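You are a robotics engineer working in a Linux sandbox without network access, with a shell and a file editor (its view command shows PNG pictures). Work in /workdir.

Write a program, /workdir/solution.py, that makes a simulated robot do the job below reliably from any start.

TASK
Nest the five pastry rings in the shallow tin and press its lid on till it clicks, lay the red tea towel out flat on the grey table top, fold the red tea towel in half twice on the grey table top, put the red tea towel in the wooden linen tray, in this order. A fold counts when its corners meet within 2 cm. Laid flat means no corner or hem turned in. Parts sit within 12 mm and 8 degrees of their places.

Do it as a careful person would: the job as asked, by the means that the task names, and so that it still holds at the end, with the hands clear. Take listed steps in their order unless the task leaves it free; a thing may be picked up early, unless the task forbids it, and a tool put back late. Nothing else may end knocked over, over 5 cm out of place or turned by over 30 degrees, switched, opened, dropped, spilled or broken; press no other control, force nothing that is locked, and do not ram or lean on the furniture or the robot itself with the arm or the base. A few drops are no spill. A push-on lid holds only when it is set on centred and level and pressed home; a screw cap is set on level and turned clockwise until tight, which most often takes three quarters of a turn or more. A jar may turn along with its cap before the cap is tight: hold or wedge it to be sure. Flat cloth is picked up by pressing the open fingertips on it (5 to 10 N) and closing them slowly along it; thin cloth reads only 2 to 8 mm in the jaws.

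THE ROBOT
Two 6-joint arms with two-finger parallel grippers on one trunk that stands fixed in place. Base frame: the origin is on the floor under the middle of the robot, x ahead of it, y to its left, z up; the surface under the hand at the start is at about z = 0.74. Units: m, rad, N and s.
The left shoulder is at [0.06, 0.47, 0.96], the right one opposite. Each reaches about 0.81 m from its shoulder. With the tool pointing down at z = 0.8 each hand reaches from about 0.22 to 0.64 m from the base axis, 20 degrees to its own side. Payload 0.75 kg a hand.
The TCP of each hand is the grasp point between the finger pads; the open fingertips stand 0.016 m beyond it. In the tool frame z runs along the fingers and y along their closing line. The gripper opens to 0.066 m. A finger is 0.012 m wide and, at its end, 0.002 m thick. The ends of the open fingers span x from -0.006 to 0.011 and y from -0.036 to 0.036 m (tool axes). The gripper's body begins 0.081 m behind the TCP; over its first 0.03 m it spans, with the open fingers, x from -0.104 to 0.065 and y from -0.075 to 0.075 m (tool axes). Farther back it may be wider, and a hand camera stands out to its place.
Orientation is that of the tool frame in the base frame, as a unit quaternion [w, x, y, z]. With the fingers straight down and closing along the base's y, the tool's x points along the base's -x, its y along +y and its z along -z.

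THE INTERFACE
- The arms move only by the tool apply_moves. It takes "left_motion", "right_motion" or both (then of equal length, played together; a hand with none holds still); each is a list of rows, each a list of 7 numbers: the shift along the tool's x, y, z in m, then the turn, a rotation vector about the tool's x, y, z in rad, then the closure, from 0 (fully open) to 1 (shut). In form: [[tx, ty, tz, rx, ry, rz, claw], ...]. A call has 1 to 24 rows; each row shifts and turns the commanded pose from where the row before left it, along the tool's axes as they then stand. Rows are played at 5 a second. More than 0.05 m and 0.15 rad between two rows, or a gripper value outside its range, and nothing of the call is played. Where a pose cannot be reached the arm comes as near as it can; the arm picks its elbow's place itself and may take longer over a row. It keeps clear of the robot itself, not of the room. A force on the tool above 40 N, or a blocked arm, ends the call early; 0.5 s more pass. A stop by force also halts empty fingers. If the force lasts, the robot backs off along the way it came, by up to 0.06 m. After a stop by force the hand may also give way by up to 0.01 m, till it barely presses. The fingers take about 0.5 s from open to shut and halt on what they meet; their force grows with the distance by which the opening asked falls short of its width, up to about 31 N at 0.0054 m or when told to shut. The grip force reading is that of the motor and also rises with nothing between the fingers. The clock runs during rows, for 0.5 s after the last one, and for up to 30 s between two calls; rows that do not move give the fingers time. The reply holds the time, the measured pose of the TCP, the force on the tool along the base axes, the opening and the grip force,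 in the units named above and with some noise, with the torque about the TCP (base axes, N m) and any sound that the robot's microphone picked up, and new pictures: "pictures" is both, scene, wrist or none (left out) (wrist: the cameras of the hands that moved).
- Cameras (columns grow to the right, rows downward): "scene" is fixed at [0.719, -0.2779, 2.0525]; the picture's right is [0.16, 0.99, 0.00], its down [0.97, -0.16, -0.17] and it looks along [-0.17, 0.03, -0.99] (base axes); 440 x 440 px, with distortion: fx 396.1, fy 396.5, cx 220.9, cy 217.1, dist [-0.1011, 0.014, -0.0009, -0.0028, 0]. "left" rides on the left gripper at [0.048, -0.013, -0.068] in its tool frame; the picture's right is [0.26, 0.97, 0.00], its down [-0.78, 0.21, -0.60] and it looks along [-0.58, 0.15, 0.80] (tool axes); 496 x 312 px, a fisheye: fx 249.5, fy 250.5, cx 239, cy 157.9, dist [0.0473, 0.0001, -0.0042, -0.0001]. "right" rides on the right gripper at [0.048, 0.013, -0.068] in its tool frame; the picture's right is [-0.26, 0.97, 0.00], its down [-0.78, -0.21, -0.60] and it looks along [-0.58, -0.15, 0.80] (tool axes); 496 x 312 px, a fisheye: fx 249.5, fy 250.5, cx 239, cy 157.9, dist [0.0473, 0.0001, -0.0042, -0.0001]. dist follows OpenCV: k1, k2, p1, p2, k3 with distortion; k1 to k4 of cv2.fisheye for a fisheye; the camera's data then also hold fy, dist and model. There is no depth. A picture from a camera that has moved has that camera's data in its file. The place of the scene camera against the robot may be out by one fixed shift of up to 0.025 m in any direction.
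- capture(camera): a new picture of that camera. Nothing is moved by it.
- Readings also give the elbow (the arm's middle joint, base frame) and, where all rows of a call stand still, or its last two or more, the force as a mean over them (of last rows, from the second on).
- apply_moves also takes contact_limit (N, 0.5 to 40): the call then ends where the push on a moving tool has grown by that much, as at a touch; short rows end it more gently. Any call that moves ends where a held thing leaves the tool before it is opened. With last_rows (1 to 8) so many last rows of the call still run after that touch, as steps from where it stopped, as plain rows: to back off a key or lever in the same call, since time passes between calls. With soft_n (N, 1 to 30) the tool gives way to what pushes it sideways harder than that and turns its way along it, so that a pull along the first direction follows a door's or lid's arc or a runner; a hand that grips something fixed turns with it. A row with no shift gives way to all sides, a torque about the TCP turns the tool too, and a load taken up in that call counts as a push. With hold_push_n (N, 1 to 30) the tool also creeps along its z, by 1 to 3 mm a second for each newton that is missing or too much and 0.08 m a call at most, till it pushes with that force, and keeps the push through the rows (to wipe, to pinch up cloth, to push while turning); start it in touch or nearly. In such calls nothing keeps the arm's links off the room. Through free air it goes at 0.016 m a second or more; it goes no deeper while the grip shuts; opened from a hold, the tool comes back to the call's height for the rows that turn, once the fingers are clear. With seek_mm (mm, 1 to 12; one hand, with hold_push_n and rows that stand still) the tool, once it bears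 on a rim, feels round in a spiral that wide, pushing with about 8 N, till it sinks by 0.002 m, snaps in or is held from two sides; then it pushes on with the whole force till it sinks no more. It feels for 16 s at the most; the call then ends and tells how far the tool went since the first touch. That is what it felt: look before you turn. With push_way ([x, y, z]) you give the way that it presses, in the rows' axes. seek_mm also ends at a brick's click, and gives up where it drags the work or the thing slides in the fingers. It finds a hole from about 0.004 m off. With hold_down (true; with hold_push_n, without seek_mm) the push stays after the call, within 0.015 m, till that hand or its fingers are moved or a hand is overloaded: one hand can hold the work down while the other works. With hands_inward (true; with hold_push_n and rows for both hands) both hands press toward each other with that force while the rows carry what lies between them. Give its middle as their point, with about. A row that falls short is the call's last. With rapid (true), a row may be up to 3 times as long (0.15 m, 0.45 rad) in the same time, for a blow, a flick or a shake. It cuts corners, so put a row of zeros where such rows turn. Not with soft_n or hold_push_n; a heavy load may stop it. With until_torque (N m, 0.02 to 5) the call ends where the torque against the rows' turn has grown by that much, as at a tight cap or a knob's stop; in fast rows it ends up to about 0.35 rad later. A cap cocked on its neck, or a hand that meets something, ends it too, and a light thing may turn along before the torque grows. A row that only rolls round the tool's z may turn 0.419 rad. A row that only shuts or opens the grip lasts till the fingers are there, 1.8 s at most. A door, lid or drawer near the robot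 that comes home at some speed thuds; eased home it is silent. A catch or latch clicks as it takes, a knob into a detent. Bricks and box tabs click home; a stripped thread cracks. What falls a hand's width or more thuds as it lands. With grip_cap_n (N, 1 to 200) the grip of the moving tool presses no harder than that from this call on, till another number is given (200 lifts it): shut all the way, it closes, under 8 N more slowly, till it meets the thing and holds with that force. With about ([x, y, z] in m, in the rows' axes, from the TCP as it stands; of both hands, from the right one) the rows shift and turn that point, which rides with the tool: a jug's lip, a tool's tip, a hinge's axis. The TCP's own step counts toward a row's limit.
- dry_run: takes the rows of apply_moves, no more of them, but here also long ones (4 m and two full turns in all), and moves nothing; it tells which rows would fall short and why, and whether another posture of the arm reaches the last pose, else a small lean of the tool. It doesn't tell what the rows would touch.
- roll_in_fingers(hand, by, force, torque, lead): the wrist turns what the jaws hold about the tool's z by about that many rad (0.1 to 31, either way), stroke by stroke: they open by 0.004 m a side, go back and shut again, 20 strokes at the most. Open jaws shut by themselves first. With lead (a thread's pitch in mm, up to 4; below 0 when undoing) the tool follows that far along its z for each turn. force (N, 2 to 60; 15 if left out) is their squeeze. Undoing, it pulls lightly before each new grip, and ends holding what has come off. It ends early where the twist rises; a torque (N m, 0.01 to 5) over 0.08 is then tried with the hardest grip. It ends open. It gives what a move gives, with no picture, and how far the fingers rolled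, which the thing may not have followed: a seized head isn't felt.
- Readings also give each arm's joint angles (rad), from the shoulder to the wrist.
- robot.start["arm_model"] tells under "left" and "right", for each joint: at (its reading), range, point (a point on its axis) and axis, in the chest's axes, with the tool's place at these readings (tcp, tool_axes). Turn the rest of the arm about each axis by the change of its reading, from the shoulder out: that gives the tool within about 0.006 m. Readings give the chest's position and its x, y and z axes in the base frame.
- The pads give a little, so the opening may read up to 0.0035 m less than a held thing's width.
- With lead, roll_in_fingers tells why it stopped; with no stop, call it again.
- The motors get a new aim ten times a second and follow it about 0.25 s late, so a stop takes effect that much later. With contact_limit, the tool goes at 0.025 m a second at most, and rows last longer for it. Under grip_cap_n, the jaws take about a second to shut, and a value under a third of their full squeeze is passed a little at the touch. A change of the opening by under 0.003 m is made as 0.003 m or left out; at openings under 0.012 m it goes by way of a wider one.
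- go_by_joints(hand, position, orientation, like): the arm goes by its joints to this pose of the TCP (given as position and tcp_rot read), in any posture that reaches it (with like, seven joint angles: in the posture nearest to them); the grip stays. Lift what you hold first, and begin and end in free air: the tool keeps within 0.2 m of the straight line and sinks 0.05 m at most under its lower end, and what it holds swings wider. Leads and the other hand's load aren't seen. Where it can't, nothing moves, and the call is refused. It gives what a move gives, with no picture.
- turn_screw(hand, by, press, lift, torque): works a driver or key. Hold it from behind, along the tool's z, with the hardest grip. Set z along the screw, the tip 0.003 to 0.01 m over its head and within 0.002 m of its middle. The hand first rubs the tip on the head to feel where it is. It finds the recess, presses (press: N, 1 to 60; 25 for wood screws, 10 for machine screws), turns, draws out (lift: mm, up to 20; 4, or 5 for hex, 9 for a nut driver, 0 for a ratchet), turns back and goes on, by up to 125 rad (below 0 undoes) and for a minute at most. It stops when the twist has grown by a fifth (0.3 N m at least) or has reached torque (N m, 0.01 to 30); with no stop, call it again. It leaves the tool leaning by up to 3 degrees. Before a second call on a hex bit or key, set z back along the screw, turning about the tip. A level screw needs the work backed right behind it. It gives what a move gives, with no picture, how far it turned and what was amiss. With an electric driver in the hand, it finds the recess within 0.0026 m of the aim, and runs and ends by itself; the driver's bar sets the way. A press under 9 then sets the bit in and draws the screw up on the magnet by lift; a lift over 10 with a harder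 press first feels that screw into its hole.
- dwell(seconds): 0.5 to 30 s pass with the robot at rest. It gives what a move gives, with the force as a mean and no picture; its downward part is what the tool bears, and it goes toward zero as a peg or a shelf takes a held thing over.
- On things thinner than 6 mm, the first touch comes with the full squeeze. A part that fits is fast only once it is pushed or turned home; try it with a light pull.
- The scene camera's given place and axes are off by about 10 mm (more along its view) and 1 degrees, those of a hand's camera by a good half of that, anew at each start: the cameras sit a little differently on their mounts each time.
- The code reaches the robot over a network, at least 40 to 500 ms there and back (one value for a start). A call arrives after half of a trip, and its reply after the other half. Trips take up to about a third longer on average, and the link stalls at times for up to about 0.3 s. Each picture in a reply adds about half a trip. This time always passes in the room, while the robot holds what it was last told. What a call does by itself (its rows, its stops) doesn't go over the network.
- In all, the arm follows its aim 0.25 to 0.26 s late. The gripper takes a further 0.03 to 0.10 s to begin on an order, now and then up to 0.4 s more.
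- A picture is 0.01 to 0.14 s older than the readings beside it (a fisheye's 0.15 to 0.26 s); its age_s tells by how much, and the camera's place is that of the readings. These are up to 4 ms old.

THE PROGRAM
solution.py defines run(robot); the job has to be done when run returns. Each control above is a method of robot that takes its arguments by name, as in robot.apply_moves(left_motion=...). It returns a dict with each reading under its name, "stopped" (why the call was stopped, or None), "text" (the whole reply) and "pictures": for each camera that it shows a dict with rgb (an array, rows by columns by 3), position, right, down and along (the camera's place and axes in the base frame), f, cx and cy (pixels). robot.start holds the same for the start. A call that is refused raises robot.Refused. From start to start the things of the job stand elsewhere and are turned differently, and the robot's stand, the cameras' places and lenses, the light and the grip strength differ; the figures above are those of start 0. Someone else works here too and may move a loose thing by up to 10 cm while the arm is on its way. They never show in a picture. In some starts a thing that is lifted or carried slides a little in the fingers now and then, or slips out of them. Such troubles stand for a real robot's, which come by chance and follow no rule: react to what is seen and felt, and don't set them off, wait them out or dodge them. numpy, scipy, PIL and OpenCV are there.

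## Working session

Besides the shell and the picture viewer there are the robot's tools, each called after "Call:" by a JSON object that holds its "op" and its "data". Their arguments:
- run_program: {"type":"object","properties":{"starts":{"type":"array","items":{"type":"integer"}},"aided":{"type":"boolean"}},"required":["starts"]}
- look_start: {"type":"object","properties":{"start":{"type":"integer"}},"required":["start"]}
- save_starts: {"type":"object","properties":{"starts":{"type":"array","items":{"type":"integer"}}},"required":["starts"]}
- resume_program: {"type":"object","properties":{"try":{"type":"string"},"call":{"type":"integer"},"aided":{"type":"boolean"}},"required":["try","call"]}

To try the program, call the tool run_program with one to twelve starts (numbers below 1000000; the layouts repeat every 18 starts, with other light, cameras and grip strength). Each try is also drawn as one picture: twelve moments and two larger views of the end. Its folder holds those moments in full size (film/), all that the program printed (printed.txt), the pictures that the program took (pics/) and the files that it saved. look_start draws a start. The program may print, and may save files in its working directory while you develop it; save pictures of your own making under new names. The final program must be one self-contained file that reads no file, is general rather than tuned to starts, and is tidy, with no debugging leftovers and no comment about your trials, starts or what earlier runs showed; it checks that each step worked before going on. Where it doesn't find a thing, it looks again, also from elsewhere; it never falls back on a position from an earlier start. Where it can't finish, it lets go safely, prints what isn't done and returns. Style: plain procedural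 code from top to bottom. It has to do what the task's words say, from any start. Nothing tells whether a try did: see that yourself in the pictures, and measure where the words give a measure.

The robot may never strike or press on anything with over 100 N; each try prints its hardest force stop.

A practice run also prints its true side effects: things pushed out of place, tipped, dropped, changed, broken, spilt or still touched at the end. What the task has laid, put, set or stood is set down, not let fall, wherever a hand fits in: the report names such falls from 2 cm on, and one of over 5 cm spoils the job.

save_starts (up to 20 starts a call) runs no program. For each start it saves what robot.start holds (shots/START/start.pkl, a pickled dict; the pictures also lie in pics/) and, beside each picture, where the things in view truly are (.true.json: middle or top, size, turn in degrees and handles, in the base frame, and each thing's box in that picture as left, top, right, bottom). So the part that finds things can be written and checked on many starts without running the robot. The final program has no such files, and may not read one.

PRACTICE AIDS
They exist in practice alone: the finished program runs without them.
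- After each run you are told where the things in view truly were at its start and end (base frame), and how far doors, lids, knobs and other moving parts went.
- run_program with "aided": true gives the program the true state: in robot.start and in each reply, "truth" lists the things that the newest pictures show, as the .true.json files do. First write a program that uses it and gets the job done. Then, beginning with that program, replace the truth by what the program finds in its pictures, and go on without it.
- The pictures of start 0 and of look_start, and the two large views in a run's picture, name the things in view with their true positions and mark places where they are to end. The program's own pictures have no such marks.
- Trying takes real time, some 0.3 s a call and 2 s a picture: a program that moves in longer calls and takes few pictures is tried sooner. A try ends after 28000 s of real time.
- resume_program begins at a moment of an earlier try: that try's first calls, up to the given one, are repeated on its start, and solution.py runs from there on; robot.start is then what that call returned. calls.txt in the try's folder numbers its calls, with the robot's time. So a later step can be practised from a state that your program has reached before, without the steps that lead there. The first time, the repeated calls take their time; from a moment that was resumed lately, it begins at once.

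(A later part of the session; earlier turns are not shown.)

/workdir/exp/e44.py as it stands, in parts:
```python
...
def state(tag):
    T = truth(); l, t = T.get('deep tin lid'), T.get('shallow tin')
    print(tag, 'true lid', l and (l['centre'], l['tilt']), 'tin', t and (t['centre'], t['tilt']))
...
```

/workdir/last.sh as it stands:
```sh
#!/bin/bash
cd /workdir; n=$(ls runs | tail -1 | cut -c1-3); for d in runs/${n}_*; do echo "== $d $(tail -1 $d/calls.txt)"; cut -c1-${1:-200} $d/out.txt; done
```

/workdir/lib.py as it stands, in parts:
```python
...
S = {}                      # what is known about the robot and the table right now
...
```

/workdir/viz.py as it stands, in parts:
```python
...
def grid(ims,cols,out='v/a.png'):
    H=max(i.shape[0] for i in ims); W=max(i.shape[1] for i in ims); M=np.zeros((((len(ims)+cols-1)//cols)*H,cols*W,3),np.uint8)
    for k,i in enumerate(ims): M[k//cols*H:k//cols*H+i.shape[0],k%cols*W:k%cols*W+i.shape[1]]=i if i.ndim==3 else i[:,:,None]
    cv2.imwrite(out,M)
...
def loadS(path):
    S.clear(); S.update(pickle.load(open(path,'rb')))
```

```bash
cd /workdir; ./last.sh 230
```

```text
== runs/069_start36 91 183.6 s capture
[11.7] tray (array([ 0.403, -0.489,  0.775]), np.float64(-9.0))
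[11.7] lane -0.18829912462790602 overlap 0.04929246796211356
[28.5] tray (array([ 0.4  , -0.546,  0.775]), np.float64(-6.0))
[28.5] lane -0.18829912462790602 overlap -0.015643190218717073
[38.3] near 0.215 0.7460000000000001
[41.3] crumpled corner right [ 0.3034 -0.2916  0.743 ] 61.98756895878164 0.9623763389712197
[57.2] crumpled corner left [ 0.2594 -0.0791  0.743 ] -69.38577490335439 0.9147494429887253
[71.0] drawn out towel [[0.24, -0.038, 0.741], [0.238, -0.336, 0.741], [0.529, -0.259, 0.755], [0.511, -0.104, 0.741]] open 0.37 top 0.796
[74.3] corner left [ 0.242  -0.0378  0.743 ] -66.04850264709486 0.9533381685956014
[79.3] corner right [ 0.2411 -0.3363  0.743 ] 56.36889289192528 0.9679799498452395
[96.4] pinched [('left', 0.0, 24.9), ('right', 0.002, 31.6)]
[99.4] corner left [ 0.2434 -0.0398  0.743 ] -71.405597667889 0.900862535461934
[112.8] pinched [('left', 0.0, 25.2)]
[115.5] corner left [ 0.2419 -0.0404  0.743 ] -71.0520995351613 0.8763670859874038
[132.8] pinched [('left', 0.0, 24.9)]
[135.6] corner left [ 0.2447 -0.0398  0.743 ] -72.98033242028588 0.8701120623398378
[152.4] pinched [('left', 0.0022, 31.9)]
[152.4] far 0.615
[152.4] least slack [np.float64(0.14), np.float64(0.1)]
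[159.5] hang towel [[0.365, -0.044, 1.24], [0.366, -0.334, 1.246], [0.406, -0.38, 0.794], [0.382, -0.036, 0.777]] open 0.11 top 1.267
[159.5] least slack [np.float64(0.07), np.float64(0.12)]
[162.2] swung towel [[0.493, -0.041, 1.015], [0.498, -0.335, 1.009], [0.728, -0.374, 0.744], [0.719, -0.034, 0.746]] open 0.49 top 1.034
[162.2] least slack [np.float64(0.1), np.float64(0.1)]
[167.2] laid towel [[0.235, -0.039, 0.757], [0.237, -0.337, 0.75], [0.695, -0.353, 0.744], [0.684, -0.002, 0.742]] open 0.93 top 0.783
[183.4] flat towel [[0.193, -0.011, 0.741], [0.21, -0.349, 0.741], [0.695, -0.353, 0.744], [0.684, -0.002, 0.742]] open 0.98 top 0.759
[183.4] flat? [[0.195, -0.013], [0.206, -0.347], [0.701, -0.353], [0.694, -0.005]] sides [0.3343 0.4944 0.3481 0.4987] filled [1. 1. 1. 1.] area 0.9634061624649859 scores [0.71 0.85 0.93 0.81]
[183.4] DONE
[183.4] saved state at call 86 clock 183.4
== runs/069_start38 85 175.4 s apply_moves
[12.2] tray (array([ 0.391, -0.45 ,  0.775]), np.float64(-1.5))
[12.2] lane -0.15399999999999978 overlap 0.03340553345916103
[28.4] tray (array([ 0.391, -0.492,  0.775]), np.float64(0.0))
[28.4] lane -0.15399999999999978 overlap -0.0129999999999999
[38.2] near 0.215 0.7500000000000001
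[41.2] crumpled corner right [ 0.306 -0.288  0.743] 60.06259665333161 0.9704704305832142
[57.3] crumpled corner left [ 0.2634 -0.0766  0.743 ] -66.55859424796019 0.8907872752847487
[70.1] drawn out towel [[0.244, -0.038, 0.741], [0.239, -0.307, 0.741], [0.529, -0.259, 0.755], [0.511, -0.104, 0.741]] open 0.34 top 0.796
[73.3] corner left [ 0.2499 -0.0363  0.743 ] -66.36771597911368 0.8657413807083023
[78.3] corner right [ 0.2447 -0.3044  0.743 ] 56.211322814724916 0.9599426513216186
[95.9] pinched [('left', 0.0, 25.8), ('right', 0.0019, 33.6)]
[98.7] corner left [ 0.2468 -0.0437  0.743 ] -62.996086763358406 0.9062978120062104
[115.7] pinched [('left', 0.0019, 33.5)]
[115.7] far 0.615
[115.7] least slack [np.float64(0.13), np.float64(0.1)]
[122.4] hang towel [[0.35, -0.03, 1.236], [0.359, -0.305, 1.238], [0.404, -0.316, 0.778], [0.376, 0.019, 0.78]] open 0.08 top 1.263
[122.4] least slack [np.float64(0.12), np.float64(0.11)]
[125.2] swung towel [[0.474, -0.02, 1.004], [0.48, -0.308, 0.999], [0.734, -0.305, 0.744], [0.72, 0.045, 0.741]] open 0.52 top 1.036
[125.2] least slack [np.float64(0.11), np.float64(0.1)]
[130.2] laid towel [[0.212, -0.009, 0.752], [0.228, -0.308, 0.752], [0.703, -0.304, 0.745], [0.69, 0.046, 0.741]] open 0.95 top 0.781
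[146.6] flat towel [[0.18, 0.019, 0.741], [0.192, -0.306, 0.741], [0.703, -0.304, 0.745], [0.69, 0.046, 0.741]] open 0.99 top 0.752
[146.6] flat? [[0.188, 0.023], [0.199, -0.31], [0.713, -0.301], [0.7, 0.003]] sides [0.3332 0.5139 0.3042 0.5125] filled [1. 1. 1. 1.] area 0.9684481792717087 scores [0.84 0.9  0.95 0.63]
[146.6] drawn out towel [[0.18, 0.019, 0.741], [0.192, -0.306, 0.741], [0.703, -0.304, 0.745], [0.69, 0.046, 0.741]] open 0.99 top 0.752
[150.7] corner left [0.186  0.0202 0.743 ] -35.5423051108778 0.9250490879758877
[152.7] a move fell short: ["row 6 (row 6: the arm would meet the robot's body; short by 0.004 m and 0.122 rad)"]
[155.9] corner right [ 0.1988 -0.3055  0.743 ] 39.91652076055118 0.8718045597779459
[160.9] a move fell short: ["row 2 (row 2: the arm would meet the robot's body; short by 0.003 m and 0.087 rad)"]
[163.2] a move fell short: ["row 3 (row 3: the arm would meet the robot's body; short by 0.015 m and 0.122 rad)"]
[164.2] a move fell short: ["row 2 (row 2: the arm would meet the robot's body; short by 0.011 m and 0.07 rad)"]
[165.8] a move fell short: ["row 5 (row 5: the arm would meet the robot's body; short by 0.008 m and 0.035 rad)"]
[172.7] pinched [('left', 0.0, 25.7), ('right', 0.0024, 33.2)]
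[175.4] a move fell short: ["row 6 (row 6: the arm would meet the robot's body; short by 0.003 m and 0.087 rad)"]
[175.4] corner left [0.1751 0.0162 0.743 ] -36.63162678116112 0.6882642217373643
[175.4] Traceback (most recent call last):
  File "solution.py", line 1846, in run
    corners = spread_towel()
  File "solution.py", line 1722, in spread_towel
    pinch_corners(corners)
    ~~~~~~~~~~~~~^^^^^^^^^
  File "solution.py", line 1663, in pinch_corners
    poses[h] = pinching_pose(h, guesses[h] + 0.029 * level(inward), inward, 90 * SIDE[h])
               ~~~~~~~~~~~~~^^^^^^^^^^^^^^^^^^^^^^^^^^^^^^^^^^^^^^^^^^^^^^^^^^^^^^^^^^^^^
  File "solution.py", line 1552, in pinching_pose
    return handiest(h, choices)
  File "solution.py", line 322, in handiest
    raise Trouble('a place is out of reach')
<run_path>.Trouble: a place is out of reach

[175.4] saved state at call 79 clock 175.4
== runs/069_start41 96 202.4 s apply_moves
[12.0] tray (array([ 0.439, -0.36 ,  0.775]), np.float64(16.5))
[12.0] lane -0.08299999999999999 overlap 0.09092917413253243
[28.9] tray (array([ 0.454, -0.456,  0.775]), np.float64(12.0))
[28.9] lane -0.08299999999999999 overlap -0.015495824465585728
[39.2] near 0.24400000000000013 0.7940000000000002
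[42.3] crumpled corner right [ 0.3527 -0.1945  0.743 ] 62.25876388772221 0.9575758647395805
[58.1] crumpled corner left [0.3083 0.0224 0.743 ] -70.394159137895 0.8664999887143443
[69.6] drawn out towel [[0.267, 0.068, 0.741], [0.267, -0.227, 0.741], [0.579, -0.159, 0.755], [0.561, -0.004, 0.741]] open 0.38 top 0.796
[72.8] corner left [0.2708 0.0663 0.743 ] -60.009430516417844 0.9650884891119447
[78.0] corner right [ 0.2691 -0.2293  0.743 ] 49.16969240396833 0.9675534292872346
[96.2] pinched [('left', 0.0, 25.5), ('right', 0.002, 32.7)]
[99.4] corner left [0.276 0.059 0.743] -62.292582861189814 0.9415506579657197
[117.4] pinched [('left', 0.002, 30.1)]
[117.4] far 0.6440000000000001
[117.4] least slack [np.float64(0.15), np.float64(0.13)]
[124.1] hang towel [[0.377, 0.051, 1.231], [0.392, -0.231, 1.24], [0.437, -0.258, 0.783], [0.4, 0.081, 0.777]] open 0.1 top 1.263
[124.1] least slack [np.float64(0.11), np.float64(0.12)]
[126.8] swung towel [[0.503, 0.055, 0.997], [0.517, -0.229, 1.006], [0.741, -0.271, 0.745], [0.715, 0.057, 0.743]] open 0.48 top 1.032
[126.8] least slack [np.float64(0.17), np.float64(0.2)]
[131.6] laid towel [[0.25, 0.056, 0.745], [0.263, -0.23, 0.75], [0.726, -0.251, 0.744], [0.673, 0.079, 0.743]] open 0.91 top 0.78
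[148.0] flat towel [[0.216, 0.092, 0.741], [0.224, -0.239, 0.741], [0.726, -0.251, 0.744], [0.673, 0.079, 0.743]] open 0.94 top 0.758
[148.0] flat? [[0.222, 0.09], [0.22, -0.236], [0.728, -0.256], [0.687, 0.073]] sides [0.3254 0.5091 0.3319 0.4652] filled [1.   0.81 1.   1.  ] area 0.9103641456582634 scores [0.85 0.82 0.87 0.7 ]
[148.0] drawn out towel [[0.216, 0.092, 0.741], [0.224, -0.239, 0.741], [0.726, -0.251, 0.744], [0.673, 0.079, 0.743]] open 0.94 top 0.758
[152.0] corner left [0.2215 0.0909 0.743 ] -36.66527861739411 0.9488134836835684
[158.3] corner right [ 0.2219 -0.2369  0.743 ] 39.01941914979381 0.8934637956578753
[175.7] pinched [('left', 0.0022, 33.5), ('right', 0.0022, 32.4)]
[175.7] far 0.6440000000000001
[175.7] least slack [np.float64(0.15), np.float64(0.13)]
[182.4] hang towel [[0.387, 0.058, 1.241], [0.391, -0.232, 1.245], [0.433, -0.277, 0.791], [0.4, 0.071, 0.779]] open 0.12 top 1.268
[182.4] least slack [np.float64(0.11), np.float64(0.12)]
[184.9] swung towel [[0.521, 0.064, 1.011], [0.521, -0.226, 1.009], [0.77, -0.257, 0.745], [0.769, 0.093, 0.741]] open 0.55 top 1.035
[184.9] least slack [np.float64(0.13), np.float64(0.2)]
[189.9] laid towel [[0.267, 0.063, 0.752], [0.265, -0.23, 0.751], [0.73, -0.249, 0.745], [0.722, 0.103, 0.741]] open 0.95 top 0.776
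[202.4] Traceback (most recent call last):
  File "solution.py", line 1846, in run
    corners = spread_towel()
  File "solution.py", line 1725, in spread_towel
    _, plan = survey_lane()
              ~~~~~~~~~~~^^
  File "solution.py", line 1649, in survey_lane
    views = table_views([(0.30, S['lane'], 10), (0.47, S['lane'] - 0.05, 20), (0.66, S['lane'], 20)])
  File "solution.py", line 1608, in table_views
    return [view_from_above('right', at_height(place, TABLE), distance, yaw) for *place, yaw in places]
            ~~~~~~~~~~~~~~~^^^^^^^^^^^^^^^^^^^^^^^^^^^^^^^^^^^^^^^^^^^^^^^^^
  File "solution.py", line 1490, in view_from_above
    return look(h, fly(h, handiest(h, choices), 0.84, claw=0, rest=2, pictures='wrist'))
                   ~~~^^^^^^^^^^^^^^^^^^^^^^^^^^^^^^^^^^^^^^^^^^^^^^^^^^^^^^^^^^^^^^^^^
  File "solution.py", line 308, in fly
    return travel({h: poses}, claws=None if claw is None else {h: claw}, **options)
  File "solution.py", line 246, in travel
    reply = play(paths, {h: [c] * count for h, c in (claws or {}).items()}, **options)
  File "solution.py", line 191, in play
    reply = call('apply_moves', **motions, **options)
  File "solution.py", line 1739, in call
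    if S['reading']['clock'] > S.get('limit', 1e9): raise RuntimeError('time limit')
                                                    ^^^^^^^^^^^^^^^^^^^^^^^^^^^^^^^^
RuntimeError: time limit

[202.4] saved state at call 87 clock 202.4
== runs/069_start43 95 202.9 s apply_moves
[12.5] tray (array([ 0.433, -0.471,  0.775]), np.float64(10.5))
[12.5] lane -0.13499999999999998 overlap 0.0178031773169795
[29.1] tray (array([ 0.439, -0.501,  0.775]), np.float64(9.0))
[29.1] lane -0.13499999999999998 overlap -0.01600665666579254
[39.4] near 0.25 0.8020000000000002
[42.3] crumpled corner right [ 0.3552 -0.2379  0.743 ] 62.70120484755533 0.9655535458952555
[59.8] crumpled corner left [ 0.3037 -0.0223  0.743 ] -68.58184630208731 0.865978531347976
[74.5] drawn out towel [[0.281, 0.01, 0.741], [0.27, -0.283, 0.741], [0.579, -0.209, 0.755], [0.561, -0.054, 0.741]] open 0.38 top 0.796
[77.8] corner left [0.2815 0.013  0.743 ] -68.37261902898135 0.9618273217410032
[82.9] corner right [ 0.2761 -0.2797  0.743 ] 53.375162649578556 0.9691611846467243
[102.5] a move fell short: stopped in row 6 (left hand): the held thing left the tool; the commanded pose is now the measured one
[102.5] pinched [('left', 0.0, 25.8), ('right', 0.0019, 32.9)]
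[106.5] corner left [0.2807 0.0132 0.743 ] -63.49490596057321 0.9455269311720258
[123.3] pinched [('left', 0.0019, 32.7)]
[123.3] far 0.65
[123.3] least slack [np.float64(0.15), np.float64(0.1)]
[130.1] hang towel [[0.397, -0.002, 1.217], [0.399, -0.286, 1.235], [0.444, -0.317, 0.773], [0.413, 0.023, 0.764]] open 0.1 top 1.258
[130.1] least slack [np.float64(0.08), np.float64(0.12)]
[132.8] swung towel [[0.52, -0.003, 0.987], [0.512, -0.292, 0.997], [0.764, -0.345, 0.744], [0.786, 0.004, 0.741]] open 0.54 top 1.022
[132.8] least slack [np.float64(0.13), np.float64(0.25)]
[138.0] laid towel [[0.253, 0.006, 0.741], [0.263, -0.287, 0.748], [0.727, -0.317, 0.745], [0.732, 0.034, 0.741]] open 0.93 top 0.775
[156.2] flat towel [[0.223, 0.035, 0.741], [0.229, -0.293, 0.741], [0.727, -0.317, 0.745], [0.732, 0.034, 0.741]] open 0.98 top 0.755
[156.2] flat? [[0.225, 0.037], [0.223, -0.281], [0.742, -0.3], [0.745, 0.048]] sides [0.3178 0.5193 0.348  0.5207] filled [1.   0.38 1.   1.  ] area 0.9696806722689075 scores [0.88 0.78 0.66 0.76]
[156.2] drawn out towel [[0.223, 0.035, 0.741], [0.229, -0.293, 0.741], [0.727, -0.317, 0.745], [0.732, 0.034, 0.741]] open 0.98 top 0.755
[160.4] corner left [0.2256 0.0377 0.743 ] -34.72855573868304 0.9269715173525277
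[166.8] corner right [ 0.2289 -0.287   0.743 ] 44.601805545637916 0.8230387110614005
[184.8] pinched [('left', 0.0022, 33.0), ('right', 0.0022, 33.6)]
[184.8] far 0.65
[184.8] least slack [np.float64(0.15), np.float64(0.1)]
[191.6] hang towel [[0.401, 0.003, 1.233], [0.402, -0.285, 1.237], [0.433, -0.308, 0.779], [0.416, 0.041, 0.785]] open 0.12 top 1.258
[191.6] least slack [np.float64(0.08), np.float64(0.12)]
[194.4] swung towel [[0.52, 0.001, 1.005], [0.518, -0.29, 0.998], [0.764, -0.319, 0.743], [0.782, 0.031, 0.741]] open 0.55 top 1.023
[194.4] least slack [np.float64(0.13), np.float64(0.25)]
[199.5] laid towel [[0.266, 0.006, 0.756], [0.265, -0.287, 0.749], [0.73, -0.31, 0.743], [0.728, 0.04, 0.741]] open 0.95 top 0.777
[202.9] Traceback (most recent call last):
  File "solution.py", line 1846, in run
    corners = spread_towel()
  File "solution.py", line 1723, in spread_towel
    swing_out(near)
    ~~~~~~~~~^^^^^^
  File "solution.py", line 1696, in swing_out
    release()
    ~~~~~~~^^
  File "solution.py", line 1598, in release
    travel({h: [(tool(h)[0] + 0.08 * UP, tool(h)[1])] for h in hands}, speed=0.12)
    ~~~~~~^^^^^^^^^^^^^^^^^^^^^^^^^^^^^^^^^^^^^^^^^^^^^^^^^^^^^^^^^^^^^^^^^^^^^^^^
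  File "solution.py", line 246, in travel
    reply = play(paths, {h: [c] * count for h, c in (claws or {}).items()}, **options)
  File "solution.py", line 191, in play
    reply = call('apply_moves', **motions, **options)
  File "solution.py", line 1739, in call
    if S['reading']['clock'] > S.get('limit', 1e9): raise RuntimeError('time limit')
                                                    ^^^^^^^^^^^^^^^^^^^^^^^^^^^^^^^^
RuntimeError: time limit

[202.9] saved state at call 86 clock 202.9
== runs/069_start46 96 201.9 s apply_moves
[11.9] tray (array([ 0.454, -0.429,  0.775]), np.float64(-24.0))
[11.9] lane -0.146 overlap 0.09990613881642452
[29.3] tray (array([ 0.436, -0.531,  0.775]), np.float64(-15.0))
[29.3] lane -0.146 overlap -0.020430404914992317
[39.3] near 0.24200000000000013 0.7920000000000001
[42.3] crumpled corner right [ 0.3498 -0.2433  0.743 ] 61.42760913438141 0.9658670982079307
[58.2] crumpled corner left [ 0.3045 -0.0297  0.743 ] -70.4494697222739 0.8721622894280809
[69.3] drawn out towel [[0.292, -0.013, 0.741], [0.27, -0.289, 0.741], [0.579, -0.209, 0.755], [0.561, -0.054, 0.741]] open 0.36 top 0.796
[72.4] corner left [ 0.2906 -0.0148  0.743 ] -69.16371386434317 0.9117122658128677
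[77.3] corner right [ 0.2705 -0.2907  0.743 ] 53.26242139121959 0.9674468990822697
[94.8] pinched [('left', 0.0, 25.9), ('right', 0.0019, 33.1)]
[97.6] corner left [ 0.2813 -0.025   0.743 ] -65.92783221875446 0.8793478408788523
[114.9] pinched [('left', 0.002, 32.7)]
[114.9] far 0.6420000000000001
[114.9] least slack [np.float64(0.15), np.float64(0.11)]
[121.5] hang towel [[0.386, -0.011, 1.224], [0.396, -0.295, 1.239], [0.442, -0.327, 0.778], [0.407, 0.015, 0.767]] open 0.1 top 1.261
[121.5] least slack [np.float64(0.09), np.float64(0.12)]
[124.2] swung towel [[0.52, -0.014, 0.988], [0.521, -0.299, 1.013], [0.776, -0.33, 0.746], [0.777, 0.019, 0.745]] open 0.55 top 1.033
[124.2] least slack [np.float64(0.14), np.float64(0.22)]
[129.1] laid towel [[0.25, -0.011, 0.741], [0.261, -0.297, 0.754], [0.736, -0.312, 0.746], [0.729, 0.039, 0.746]] open 0.96 top 0.78
[144.8] flat towel [[0.216, 0.025, 0.741], [0.236, -0.311, 0.741], [0.736, -0.312, 0.746], [0.729, 0.039, 0.746]] open 0.99 top 0.751
[144.8] flat? [[0.216, 0.022], [0.231, -0.309], [0.741, -0.297], [0.738, 0.033]] sides [0.3308 0.5099 0.3299 0.5219] filled [1. 1. 1. 1.] area 0.9692997198879552 scores [0.9  0.79 0.66 0.62]
[144.8] drawn out towel [[0.216, 0.025, 0.741], [0.236, -0.311, 0.741], [0.736, -0.312, 0.746], [0.729, 0.039, 0.746]] open 0.99 top 0.751
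[148.7] corner left [0.2158 0.0235 0.743 ] -37.38523637673008 0.9479023024979687
[154.7] corner right [ 0.2336 -0.311   0.743 ] 40.9579124398604 0.9041981133068858
[171.8] a move fell short: stopped in row 6 (left hand): the held thing left the tool; the commanded pose is now the measured one
[171.8] pinched [('left', 0.0, 25.6), ('right', 0.002, 33.0)]
[176.2] corner left [0.2128 0.0188 0.743 ] -40.55907641384181 0.8523538507795656
[198.6] pinched [('left', 0.0, 26.0)]
[201.9] corner left [0.2093 0.0152 0.743 ] -34.4597934956664 0.755673999932174
[201.9] Traceback (most recent call last):
  File "solution.py", line 1846, in run
    corners = spread_towel()
  File "solution.py", line 1722, in spread_towel
    pinch_corners(corners)
    ~~~~~~~~~~~~~^^^^^^^^^
  File "solution.py", line 1664, in pinch_corners
    move(h, *raised(poses[h], 0.82))
    ~~~~^^^^^^^^^^^^^^^^^^^^^^^^^^^^
  File "solution.py", line 252, in move
    return travel({h: [(np.asarray(p, float), R)]}, claws=None if claw is None else {h: claw}, **options)
  File "solution.py", line 246, in travel
    reply = play(paths, {h: [c] * count for h, c in (claws or {}).items()}, **options)
  File "solution.py", line 191, in play
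    reply = call('apply_moves', **motions, **options)
  File "solution.py", line 1739, in call
    if S['reading']['clock'] > S.get('limit', 1e9): raise RuntimeError('time limit')
                                                    ^^^^^^^^^^^^^^^^^^^^^^^^^^^^^^^^
RuntimeError: time limit

[201.9] saved state at call 90 clock 201.9
== runs/069_start50 71 158.4 s capture
[12.5] tray (array([ 0.424, -0.351,  0.775]), np.float64(-6.0))
[12.5] lane -0.10299999999999974 overlap 0.09405768515337684
[30.5] tray (array([ 0.418, -0.453,  0.775]), np.float64(-1.5))
[30.5] lane -0.10299999999999974 overlap -0.020594466540838963
[41.2] near 0.25 0.8000000000000002
[44.1] crumpled corner right [ 0.3538 -0.2349  0.743 ] 59.71526202870636 0.9695204915517
[61.6] crumpled corner left [ 0.3107 -0.0165  0.743 ] -69.84878720707933 0.8571938216564068
[74.8] drawn out towel [[0.293, 0.007, 0.741], [0.266, -0.257, 0.742], [0.578, -0.209, 0.755], [0.561, -0.054, 0.741]] open 0.35 top 0.796
[78.2] corner left [0.2964 0.012  0.743 ] -68.69025521373119 0.807178931230251
[83.4] corner right [ 0.2725 -0.252   0.743 ] 49.072070639766004 0.9651016706062323
[103.5] pinched [('left', 0.0, 22.7), ('right', 0.0019, 29.3)]
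[106.6] corner left [0.2944 0.0052 0.743 ] -67.2110444538753 0.8743591976609678
[125.5] pinched [('left', 0.0019, 29.0)]
[125.5] far 0.65
[125.5] least slack [np.float64(0.1), np.float64(0.11)]
[132.6] hang towel [[0.381, 0.036, 1.237], [0.397, -0.257, 1.239], [0.443, -0.277, 0.777], [0.404, 0.059, 0.77]] open 0.08 top 1.267
[132.6] least slack [np.float64(0.11), np.float64(0.14)]
[135.6] swung towel [[0.511, 0.035, 0.994], [0.519, -0.266, 1.003], [0.771, -0.313, 0.743], [0.791, 0.031, 0.741]] open 0.54 top 1.025
[135.6] least slack [np.float64(0.12), np.float64(0.27)]
[140.9] laid towel [[0.253, 0.045, 0.749], [0.263, -0.259, 0.753], [0.728, -0.291, 0.743], [0.733, 0.059, 0.742]] open 0.94 top 0.776
[158.1] flat towel [[0.223, 0.068, 0.741], [0.229, -0.267, 0.741], [0.728, -0.291, 0.743], [0.733, 0.059, 0.742]] open 0.98 top 0.752
[158.1] flat? [[0.227, 0.073], [0.231, -0.259], [0.738, -0.28], [0.745, 0.074]] sides [0.3321 0.5079 0.3545 0.5181] filled [1. 1. 1. 1.] area 0.9818935574229691 scores [0.9  0.83 0.89 0.83]
[158.1] DONE
[158.1] saved state at call 66 clock 158.1
```

```bash
cd /workdir; cat > t72.py <<'E'
from viz import *
import sys,glob
run=sys.argv[1]; kind=sys.argv[2]
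ims=[]
for d in sorted(glob.glob(f'runs/{run}_*')):
    if len(sys.argv)>4 and d.split('start')[1] not in sys.argv[4].split(','): continue
    loadS(d+'/state.pkl'); c=S['charts']
    small=[i for i in c if i.shape[0]<260]; bigs=[i for i in c if i.shape[0]>=260]
    n=int(sys.argv[3])
    row=(small[:n] if kind=='s' else small[-n:] if kind=='e' else bigs[3::4][:n])
    row=row+[np.zeros((10,10,3),np.uint8)]*(n-len(row))
    ims+=row
grid(ims,n if n>2 else 6)
E
python3 t72.py 069 s 6 36,41,43,46,50; cp v/a.png v/b.png; python3 t72.py 069 b 1
```

```text
(no output)
```

View /workdir/v/b.png

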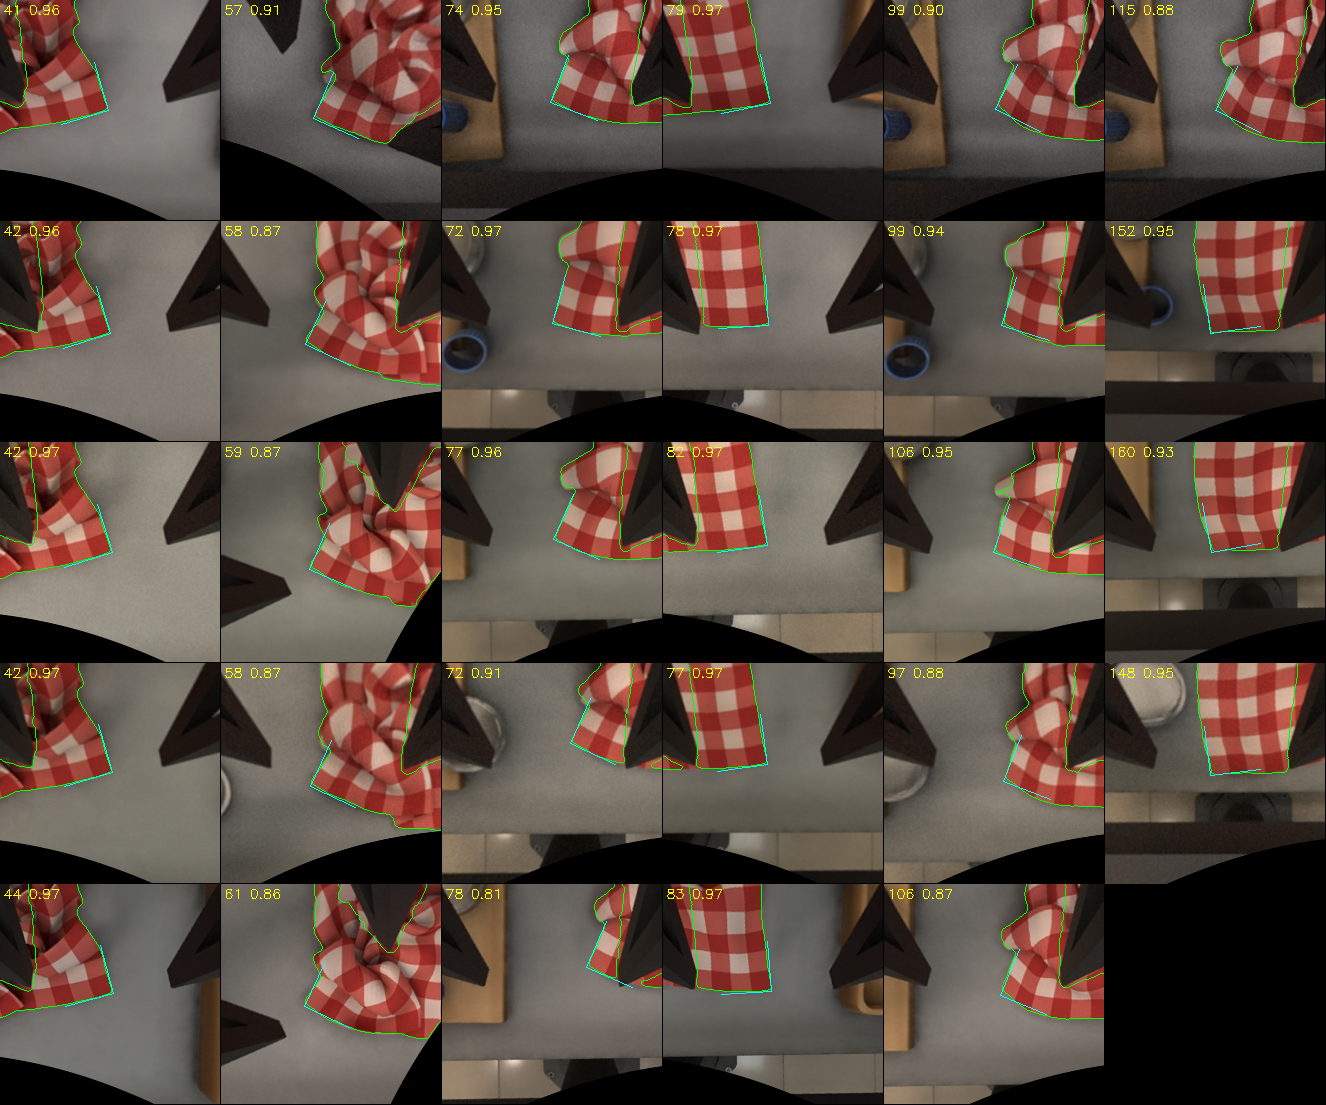

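View /workdir/v/a.png

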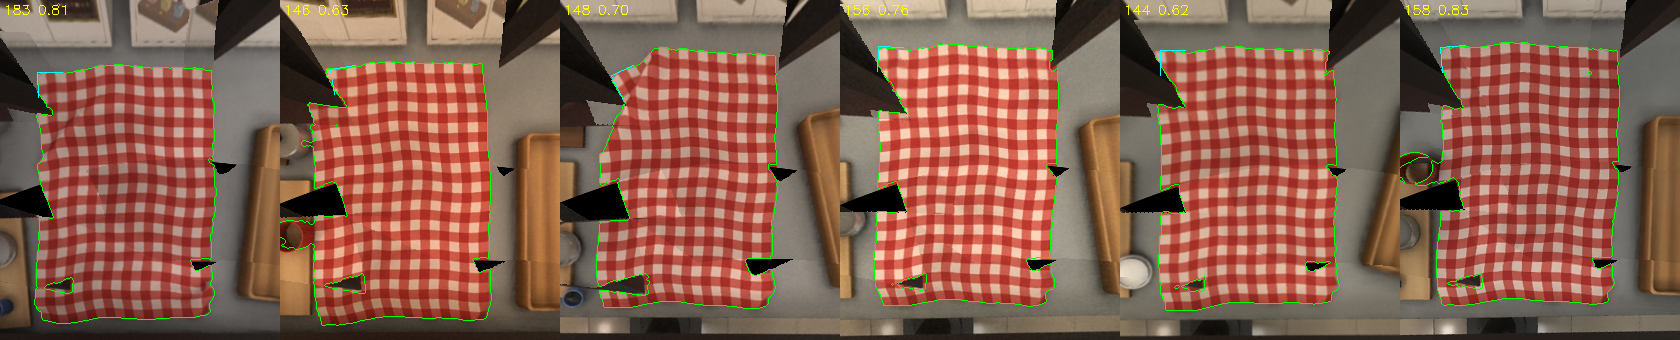

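```bash
cd /workdir; for r in 051 054 055 056 057; do echo "== $r"; grep -h "variant\|A-D\|shut\|rock" runs/${r}_start7/out.txt | cut -c1-150; done
```

```text
== 051
[307.2] variant 1
[332.6] rock left first -1.58 want -2.19 got -2.32 [0.7426 0.7466] [0.7455 0.7446] 2 off [ 3.  -5.3 -1.5] [2.8, -5.1, 12.7] [0.34, 0.17, 0.05]
[332.6] rock right first -0.79 want -2.38 got -2.41 [0.7426 0.7458] [0.7465 0.7449] 2 off [ 2.6  2.1 -1.2] [0.2, 1.2, 10.2] [0.07, -0.05, -0.04]
[336.8] shut left 0.0088 15.7 inner finger moved -3.5
[336.8] shut right 0.0032 25.1 inner finger moved -6.5
[350.9] RESULT   released A-D [-16.  -5.   3.] B-C [12.  3.  7.] C [ 0.271 -0.299  0.747] D [0.273 0.038 0.75 ] top 0.772 open 0.49 mid [0.387, -0.131
[375.4] rock left first -1.74 want -2.23 got -2.20 [0.7423 0.7464] [0.745  0.7445] 2 off [ 3.3 -5.8 -1.7] [2.2, -4.2, 12.8] [-0.05, 0.05, -0.05]
[375.4] rock right first -0.68 want -2.49 got -2.47 [0.7426 0.7454] [0.7466 0.745 ] 2 off [ 1.9  2.1 -1.2] [0.7, 2.8, 8.3] [0.06, -0.16, -0.04]
[379.7] shut left 0.0023 25.5 inner finger moved -5.1
[379.7] shut right 0.0076 13.8 inner finger moved -4.7
[393.1] RESULT   released A-D [-21.  -7.  -2.] B-C [13.  3.  6.] C [ 0.266 -0.297  0.748] D [0.274 0.043 0.749] top 0.775 open 0.49 mid [0.383, -0.13]
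== 054
[307.2] variant 0
[335.5] rock left first -0.72 want -1.26 got -1.34 [0.7459 0.7493] [0.7489 0.747 ] 3 off [ 4.6 -4.4  1.7] [-7.3, 7.3, 12.2] [-0.3, 0.25, 0.08]
[335.5] rock right first -0.53 want -0.98 got -1.04 [0.7443 0.7468] [0.7476 0.7452] 3 off [ 2.7  3.4 -0.1] [-4.5, -9.4, 9.7] [0.08, -0.08, 0.07]
[339.7] shut left 0.0034 6.4 inner finger moved -1.4
[339.7] shut right 0.0038 6.6 inner finger moved 0.2
[345.5] pinched A-D [-23.  -4.  18.] B-C [2. 5. 2.] C [ 0.275 -0.293  0.741] D [0.317 0.02  0.783] top 0.817 open 0.48 mid [0.4, -0.127] gaps [0.0025,
[356.4] hang A-D [  9. -20.  19.] B-C [5. 5. 2.] C [ 0.316 -0.251  0.765] D [ 0.264 -0.221  1.067] top 1.101 open 0.09 mid [0.287, -0.129] gaps [0.002
[360.7] half laid A-D [  9. -21.  20.] B-C [ 5. 16. -3.] C [ 0.319 -0.254  0.744] D [ 0.471 -0.221  0.897] top 0.926 open 0.29 mid [0.44, -0.131] gaps
[364.0] near A-D [ 10. -20.  20.] B-C [ 6. 17. -3.] C [ 0.318 -0.255  0.744] D [ 0.395 -0.224  0.829] top 0.86 open 0.28 mid [0.416, -0.133] gaps [0.0
[369.1] over A-D [  9. -21.  20.] B-C [ 2. 15. -7.] C [ 0.323 -0.254  0.748] D [ 0.346 -0.217  0.765] top 0.797 open 0.25 mid [0.387, -0.124] gaps [0.
[375.0] fold 2 A-D [  2. -25.  15.] B-C [ 1. 16.  0.] C [ 0.324 -0.255  0.741] D [ 0.319 -0.229  0.747] top 0.771 open 0.26 mid [0.386, -0.125] gaps [
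== 055
[307.2] variant 1
[335.8] rock left first -0.76 want -1.49 got -1.49 [0.7461 0.7496] [0.7492 0.7475] 3 off [ 7.  -6.6  1.9] [-7.5, 6.5, 11.5] [-0.28, 0.14, 0.01]
[335.8] rock right first -0.74 want -2.21 got -2.45 [0.7434 0.7467] [0.7475 0.7456] 3 off [ 2.9  3.9 -0.5] [-4.6, -12.1, 8.7] [0.13, 0.03, 0.1]
[340.0] shut left 0.0074 18.2 inner finger moved -3.1
[340.0] shut right 0.0032 8.0 inner finger moved -1.3
[345.9] pinched A-D [-18.  -7.   1.] B-C [2. 4. 2.] C [ 0.277 -0.287  0.741] D [0.303 0.019 0.793] top 0.81 open 0.48 mid [0.402, -0.123] gaps [0.007,
[356.9] hang A-D [16. -3. -1.] B-C [ 1. -3.  1.] C [ 0.299 -0.211  0.741] D [ 0.273 -0.231  1.082] top 1.096 open 0.09 mid [0.274, -0.113] gaps [0.002
[361.1] half laid A-D [17. -5. -1.] B-C [ 5. -6.  3.] C [ 0.326 -0.206  0.741] D [ 0.478 -0.232  0.908] top 0.923 open 0.28 mid [0.415, -0.113] gaps [
[364.4] near A-D [17. -4. -1.] B-C [ 6. -6.  2.] C [ 0.327 -0.205  0.741] D [ 0.409 -0.197  0.843] top 0.854 open 0.28 mid [0.398, -0.095] gaps [0.002
[369.7] over A-D [16. -6. -1.] B-C [ 6. -6.  3.] C [ 0.328 -0.205  0.741] D [ 0.364 -0.19   0.779] top 0.793 open 0.24 mid [0.372, -0.093] gaps [0.002
[375.6] fold 2 A-D [10. -9. -3.] B-C [ 6. -6.  3.] C [ 0.328 -0.205  0.741] D [ 0.306 -0.208  0.767] top 0.781 open 0.25 mid [0.371, -0.093] gaps [0.0
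== 056
[307.2] variant 0
[332.9] rock left first -0.53 want -0.13 got 0.06 [0.7472 0.7505] [0.7492 0.7472] 2 off [ 5.4 -5.5  2.5] [1.1, -1.7, 9.9] [0.12, 0.17, 0.05]
[332.9] rock right first -0.49 want -2.11 got -2.26 [0.7434 0.7464] [0.7474 0.7454] 2 off [ 2.3  2.7 -0.4] [-4.9, -11.3, 10.0] [0.0, -0.06, 0.11]
[337.2] shut left 0.0079 11.9 inner finger moved -5.3
[337.2] shut right 0.0038 8.1 inner finger moved -2.5
[346.2] pinched A-D [ -5. -21.   5.] B-C [2. 4. 2.] C [ 0.273 -0.29   0.741] D [0.305 0.021 0.798] top 0.804 open 0.48 mid [0.397, -0.124] gaps [0.002
[350.6] hang A-D [ -6. -23.   3.] B-C [2. 2. 2.] C [ 0.387 -0.097  0.741] D [ 0.299 -0.06   1.066] top 1.094 open 0.11 mid [0.439, -0.076] gaps [0.002
== 057
[307.2] variant 1
[333.2] rock left first -0.52 want -1.27 got -1.12 [0.7461 0.7492] [0.7494 0.7472] 2 off [ 4.8 -5.   1.9] [0.4, -1.0, 9.4] [-0.05, 0.26, 0.07]
[333.2] rock right first -0.61 want -2.06 got -1.99 [0.7435 0.7467] [0.7475 0.7454] 2 off [ 2.3  2.6 -0.4] [-4.9, -9.2, 11.3] [-0.03, -0.12, 0.11]
[337.4] shut left 0.0025 24.7 inner finger moved -2.7
[337.4] shut right 0.0031 7.7 inner finger moved -3.4
[343.2] pinched A-D [-16. -14.   3.] B-C [2. 4. 2.] C [ 0.272 -0.288  0.741] D [0.307 0.024 0.794] top 0.812 open 0.48 mid [0.398, -0.124] gaps [0.002
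[355.6] hang A-D [ 14. -14.   4.] B-C [-10. -38.  36.] C [ 0.283 -0.203  0.763] D [ 0.262 -0.222  1.112] top 1.126 open 0.1 mid [0.28, -0.113] gaps [0
[360.1] half laid A-D [ 15. -15.   4.] B-C [ 58. -37.  12.] C [ 0.304 -0.197  0.742] D [ 0.534 -0.223  0.868] top 0.882 open 0.34 mid [0.484, -0.114] 
[363.6] near A-D [ 15. -15.   5.] B-C [ 62. -32.   9.] C [ 0.312 -0.202  0.742] D [ 0.404 -0.193  0.842] top 0.856 open 0.28 mid [0.432, -0.096] gaps 
[368.3] over A-D [ 15. -14.   4.] B-C [ 62. -32.   9.] C [ 0.312 -0.202  0.742] D [ 0.366 -0.192  0.778] top 0.792 open 0.28 mid [0.424, -0.096] gaps 
[374.5] fold 2 A-D [  4. -17.   1.] B-C [ 61. -33.   6.] C [ 0.312 -0.202  0.742] D [ 0.34  -0.198  0.746] top 0.772 open 0.29 mid [0.424, -0.096] gap
```

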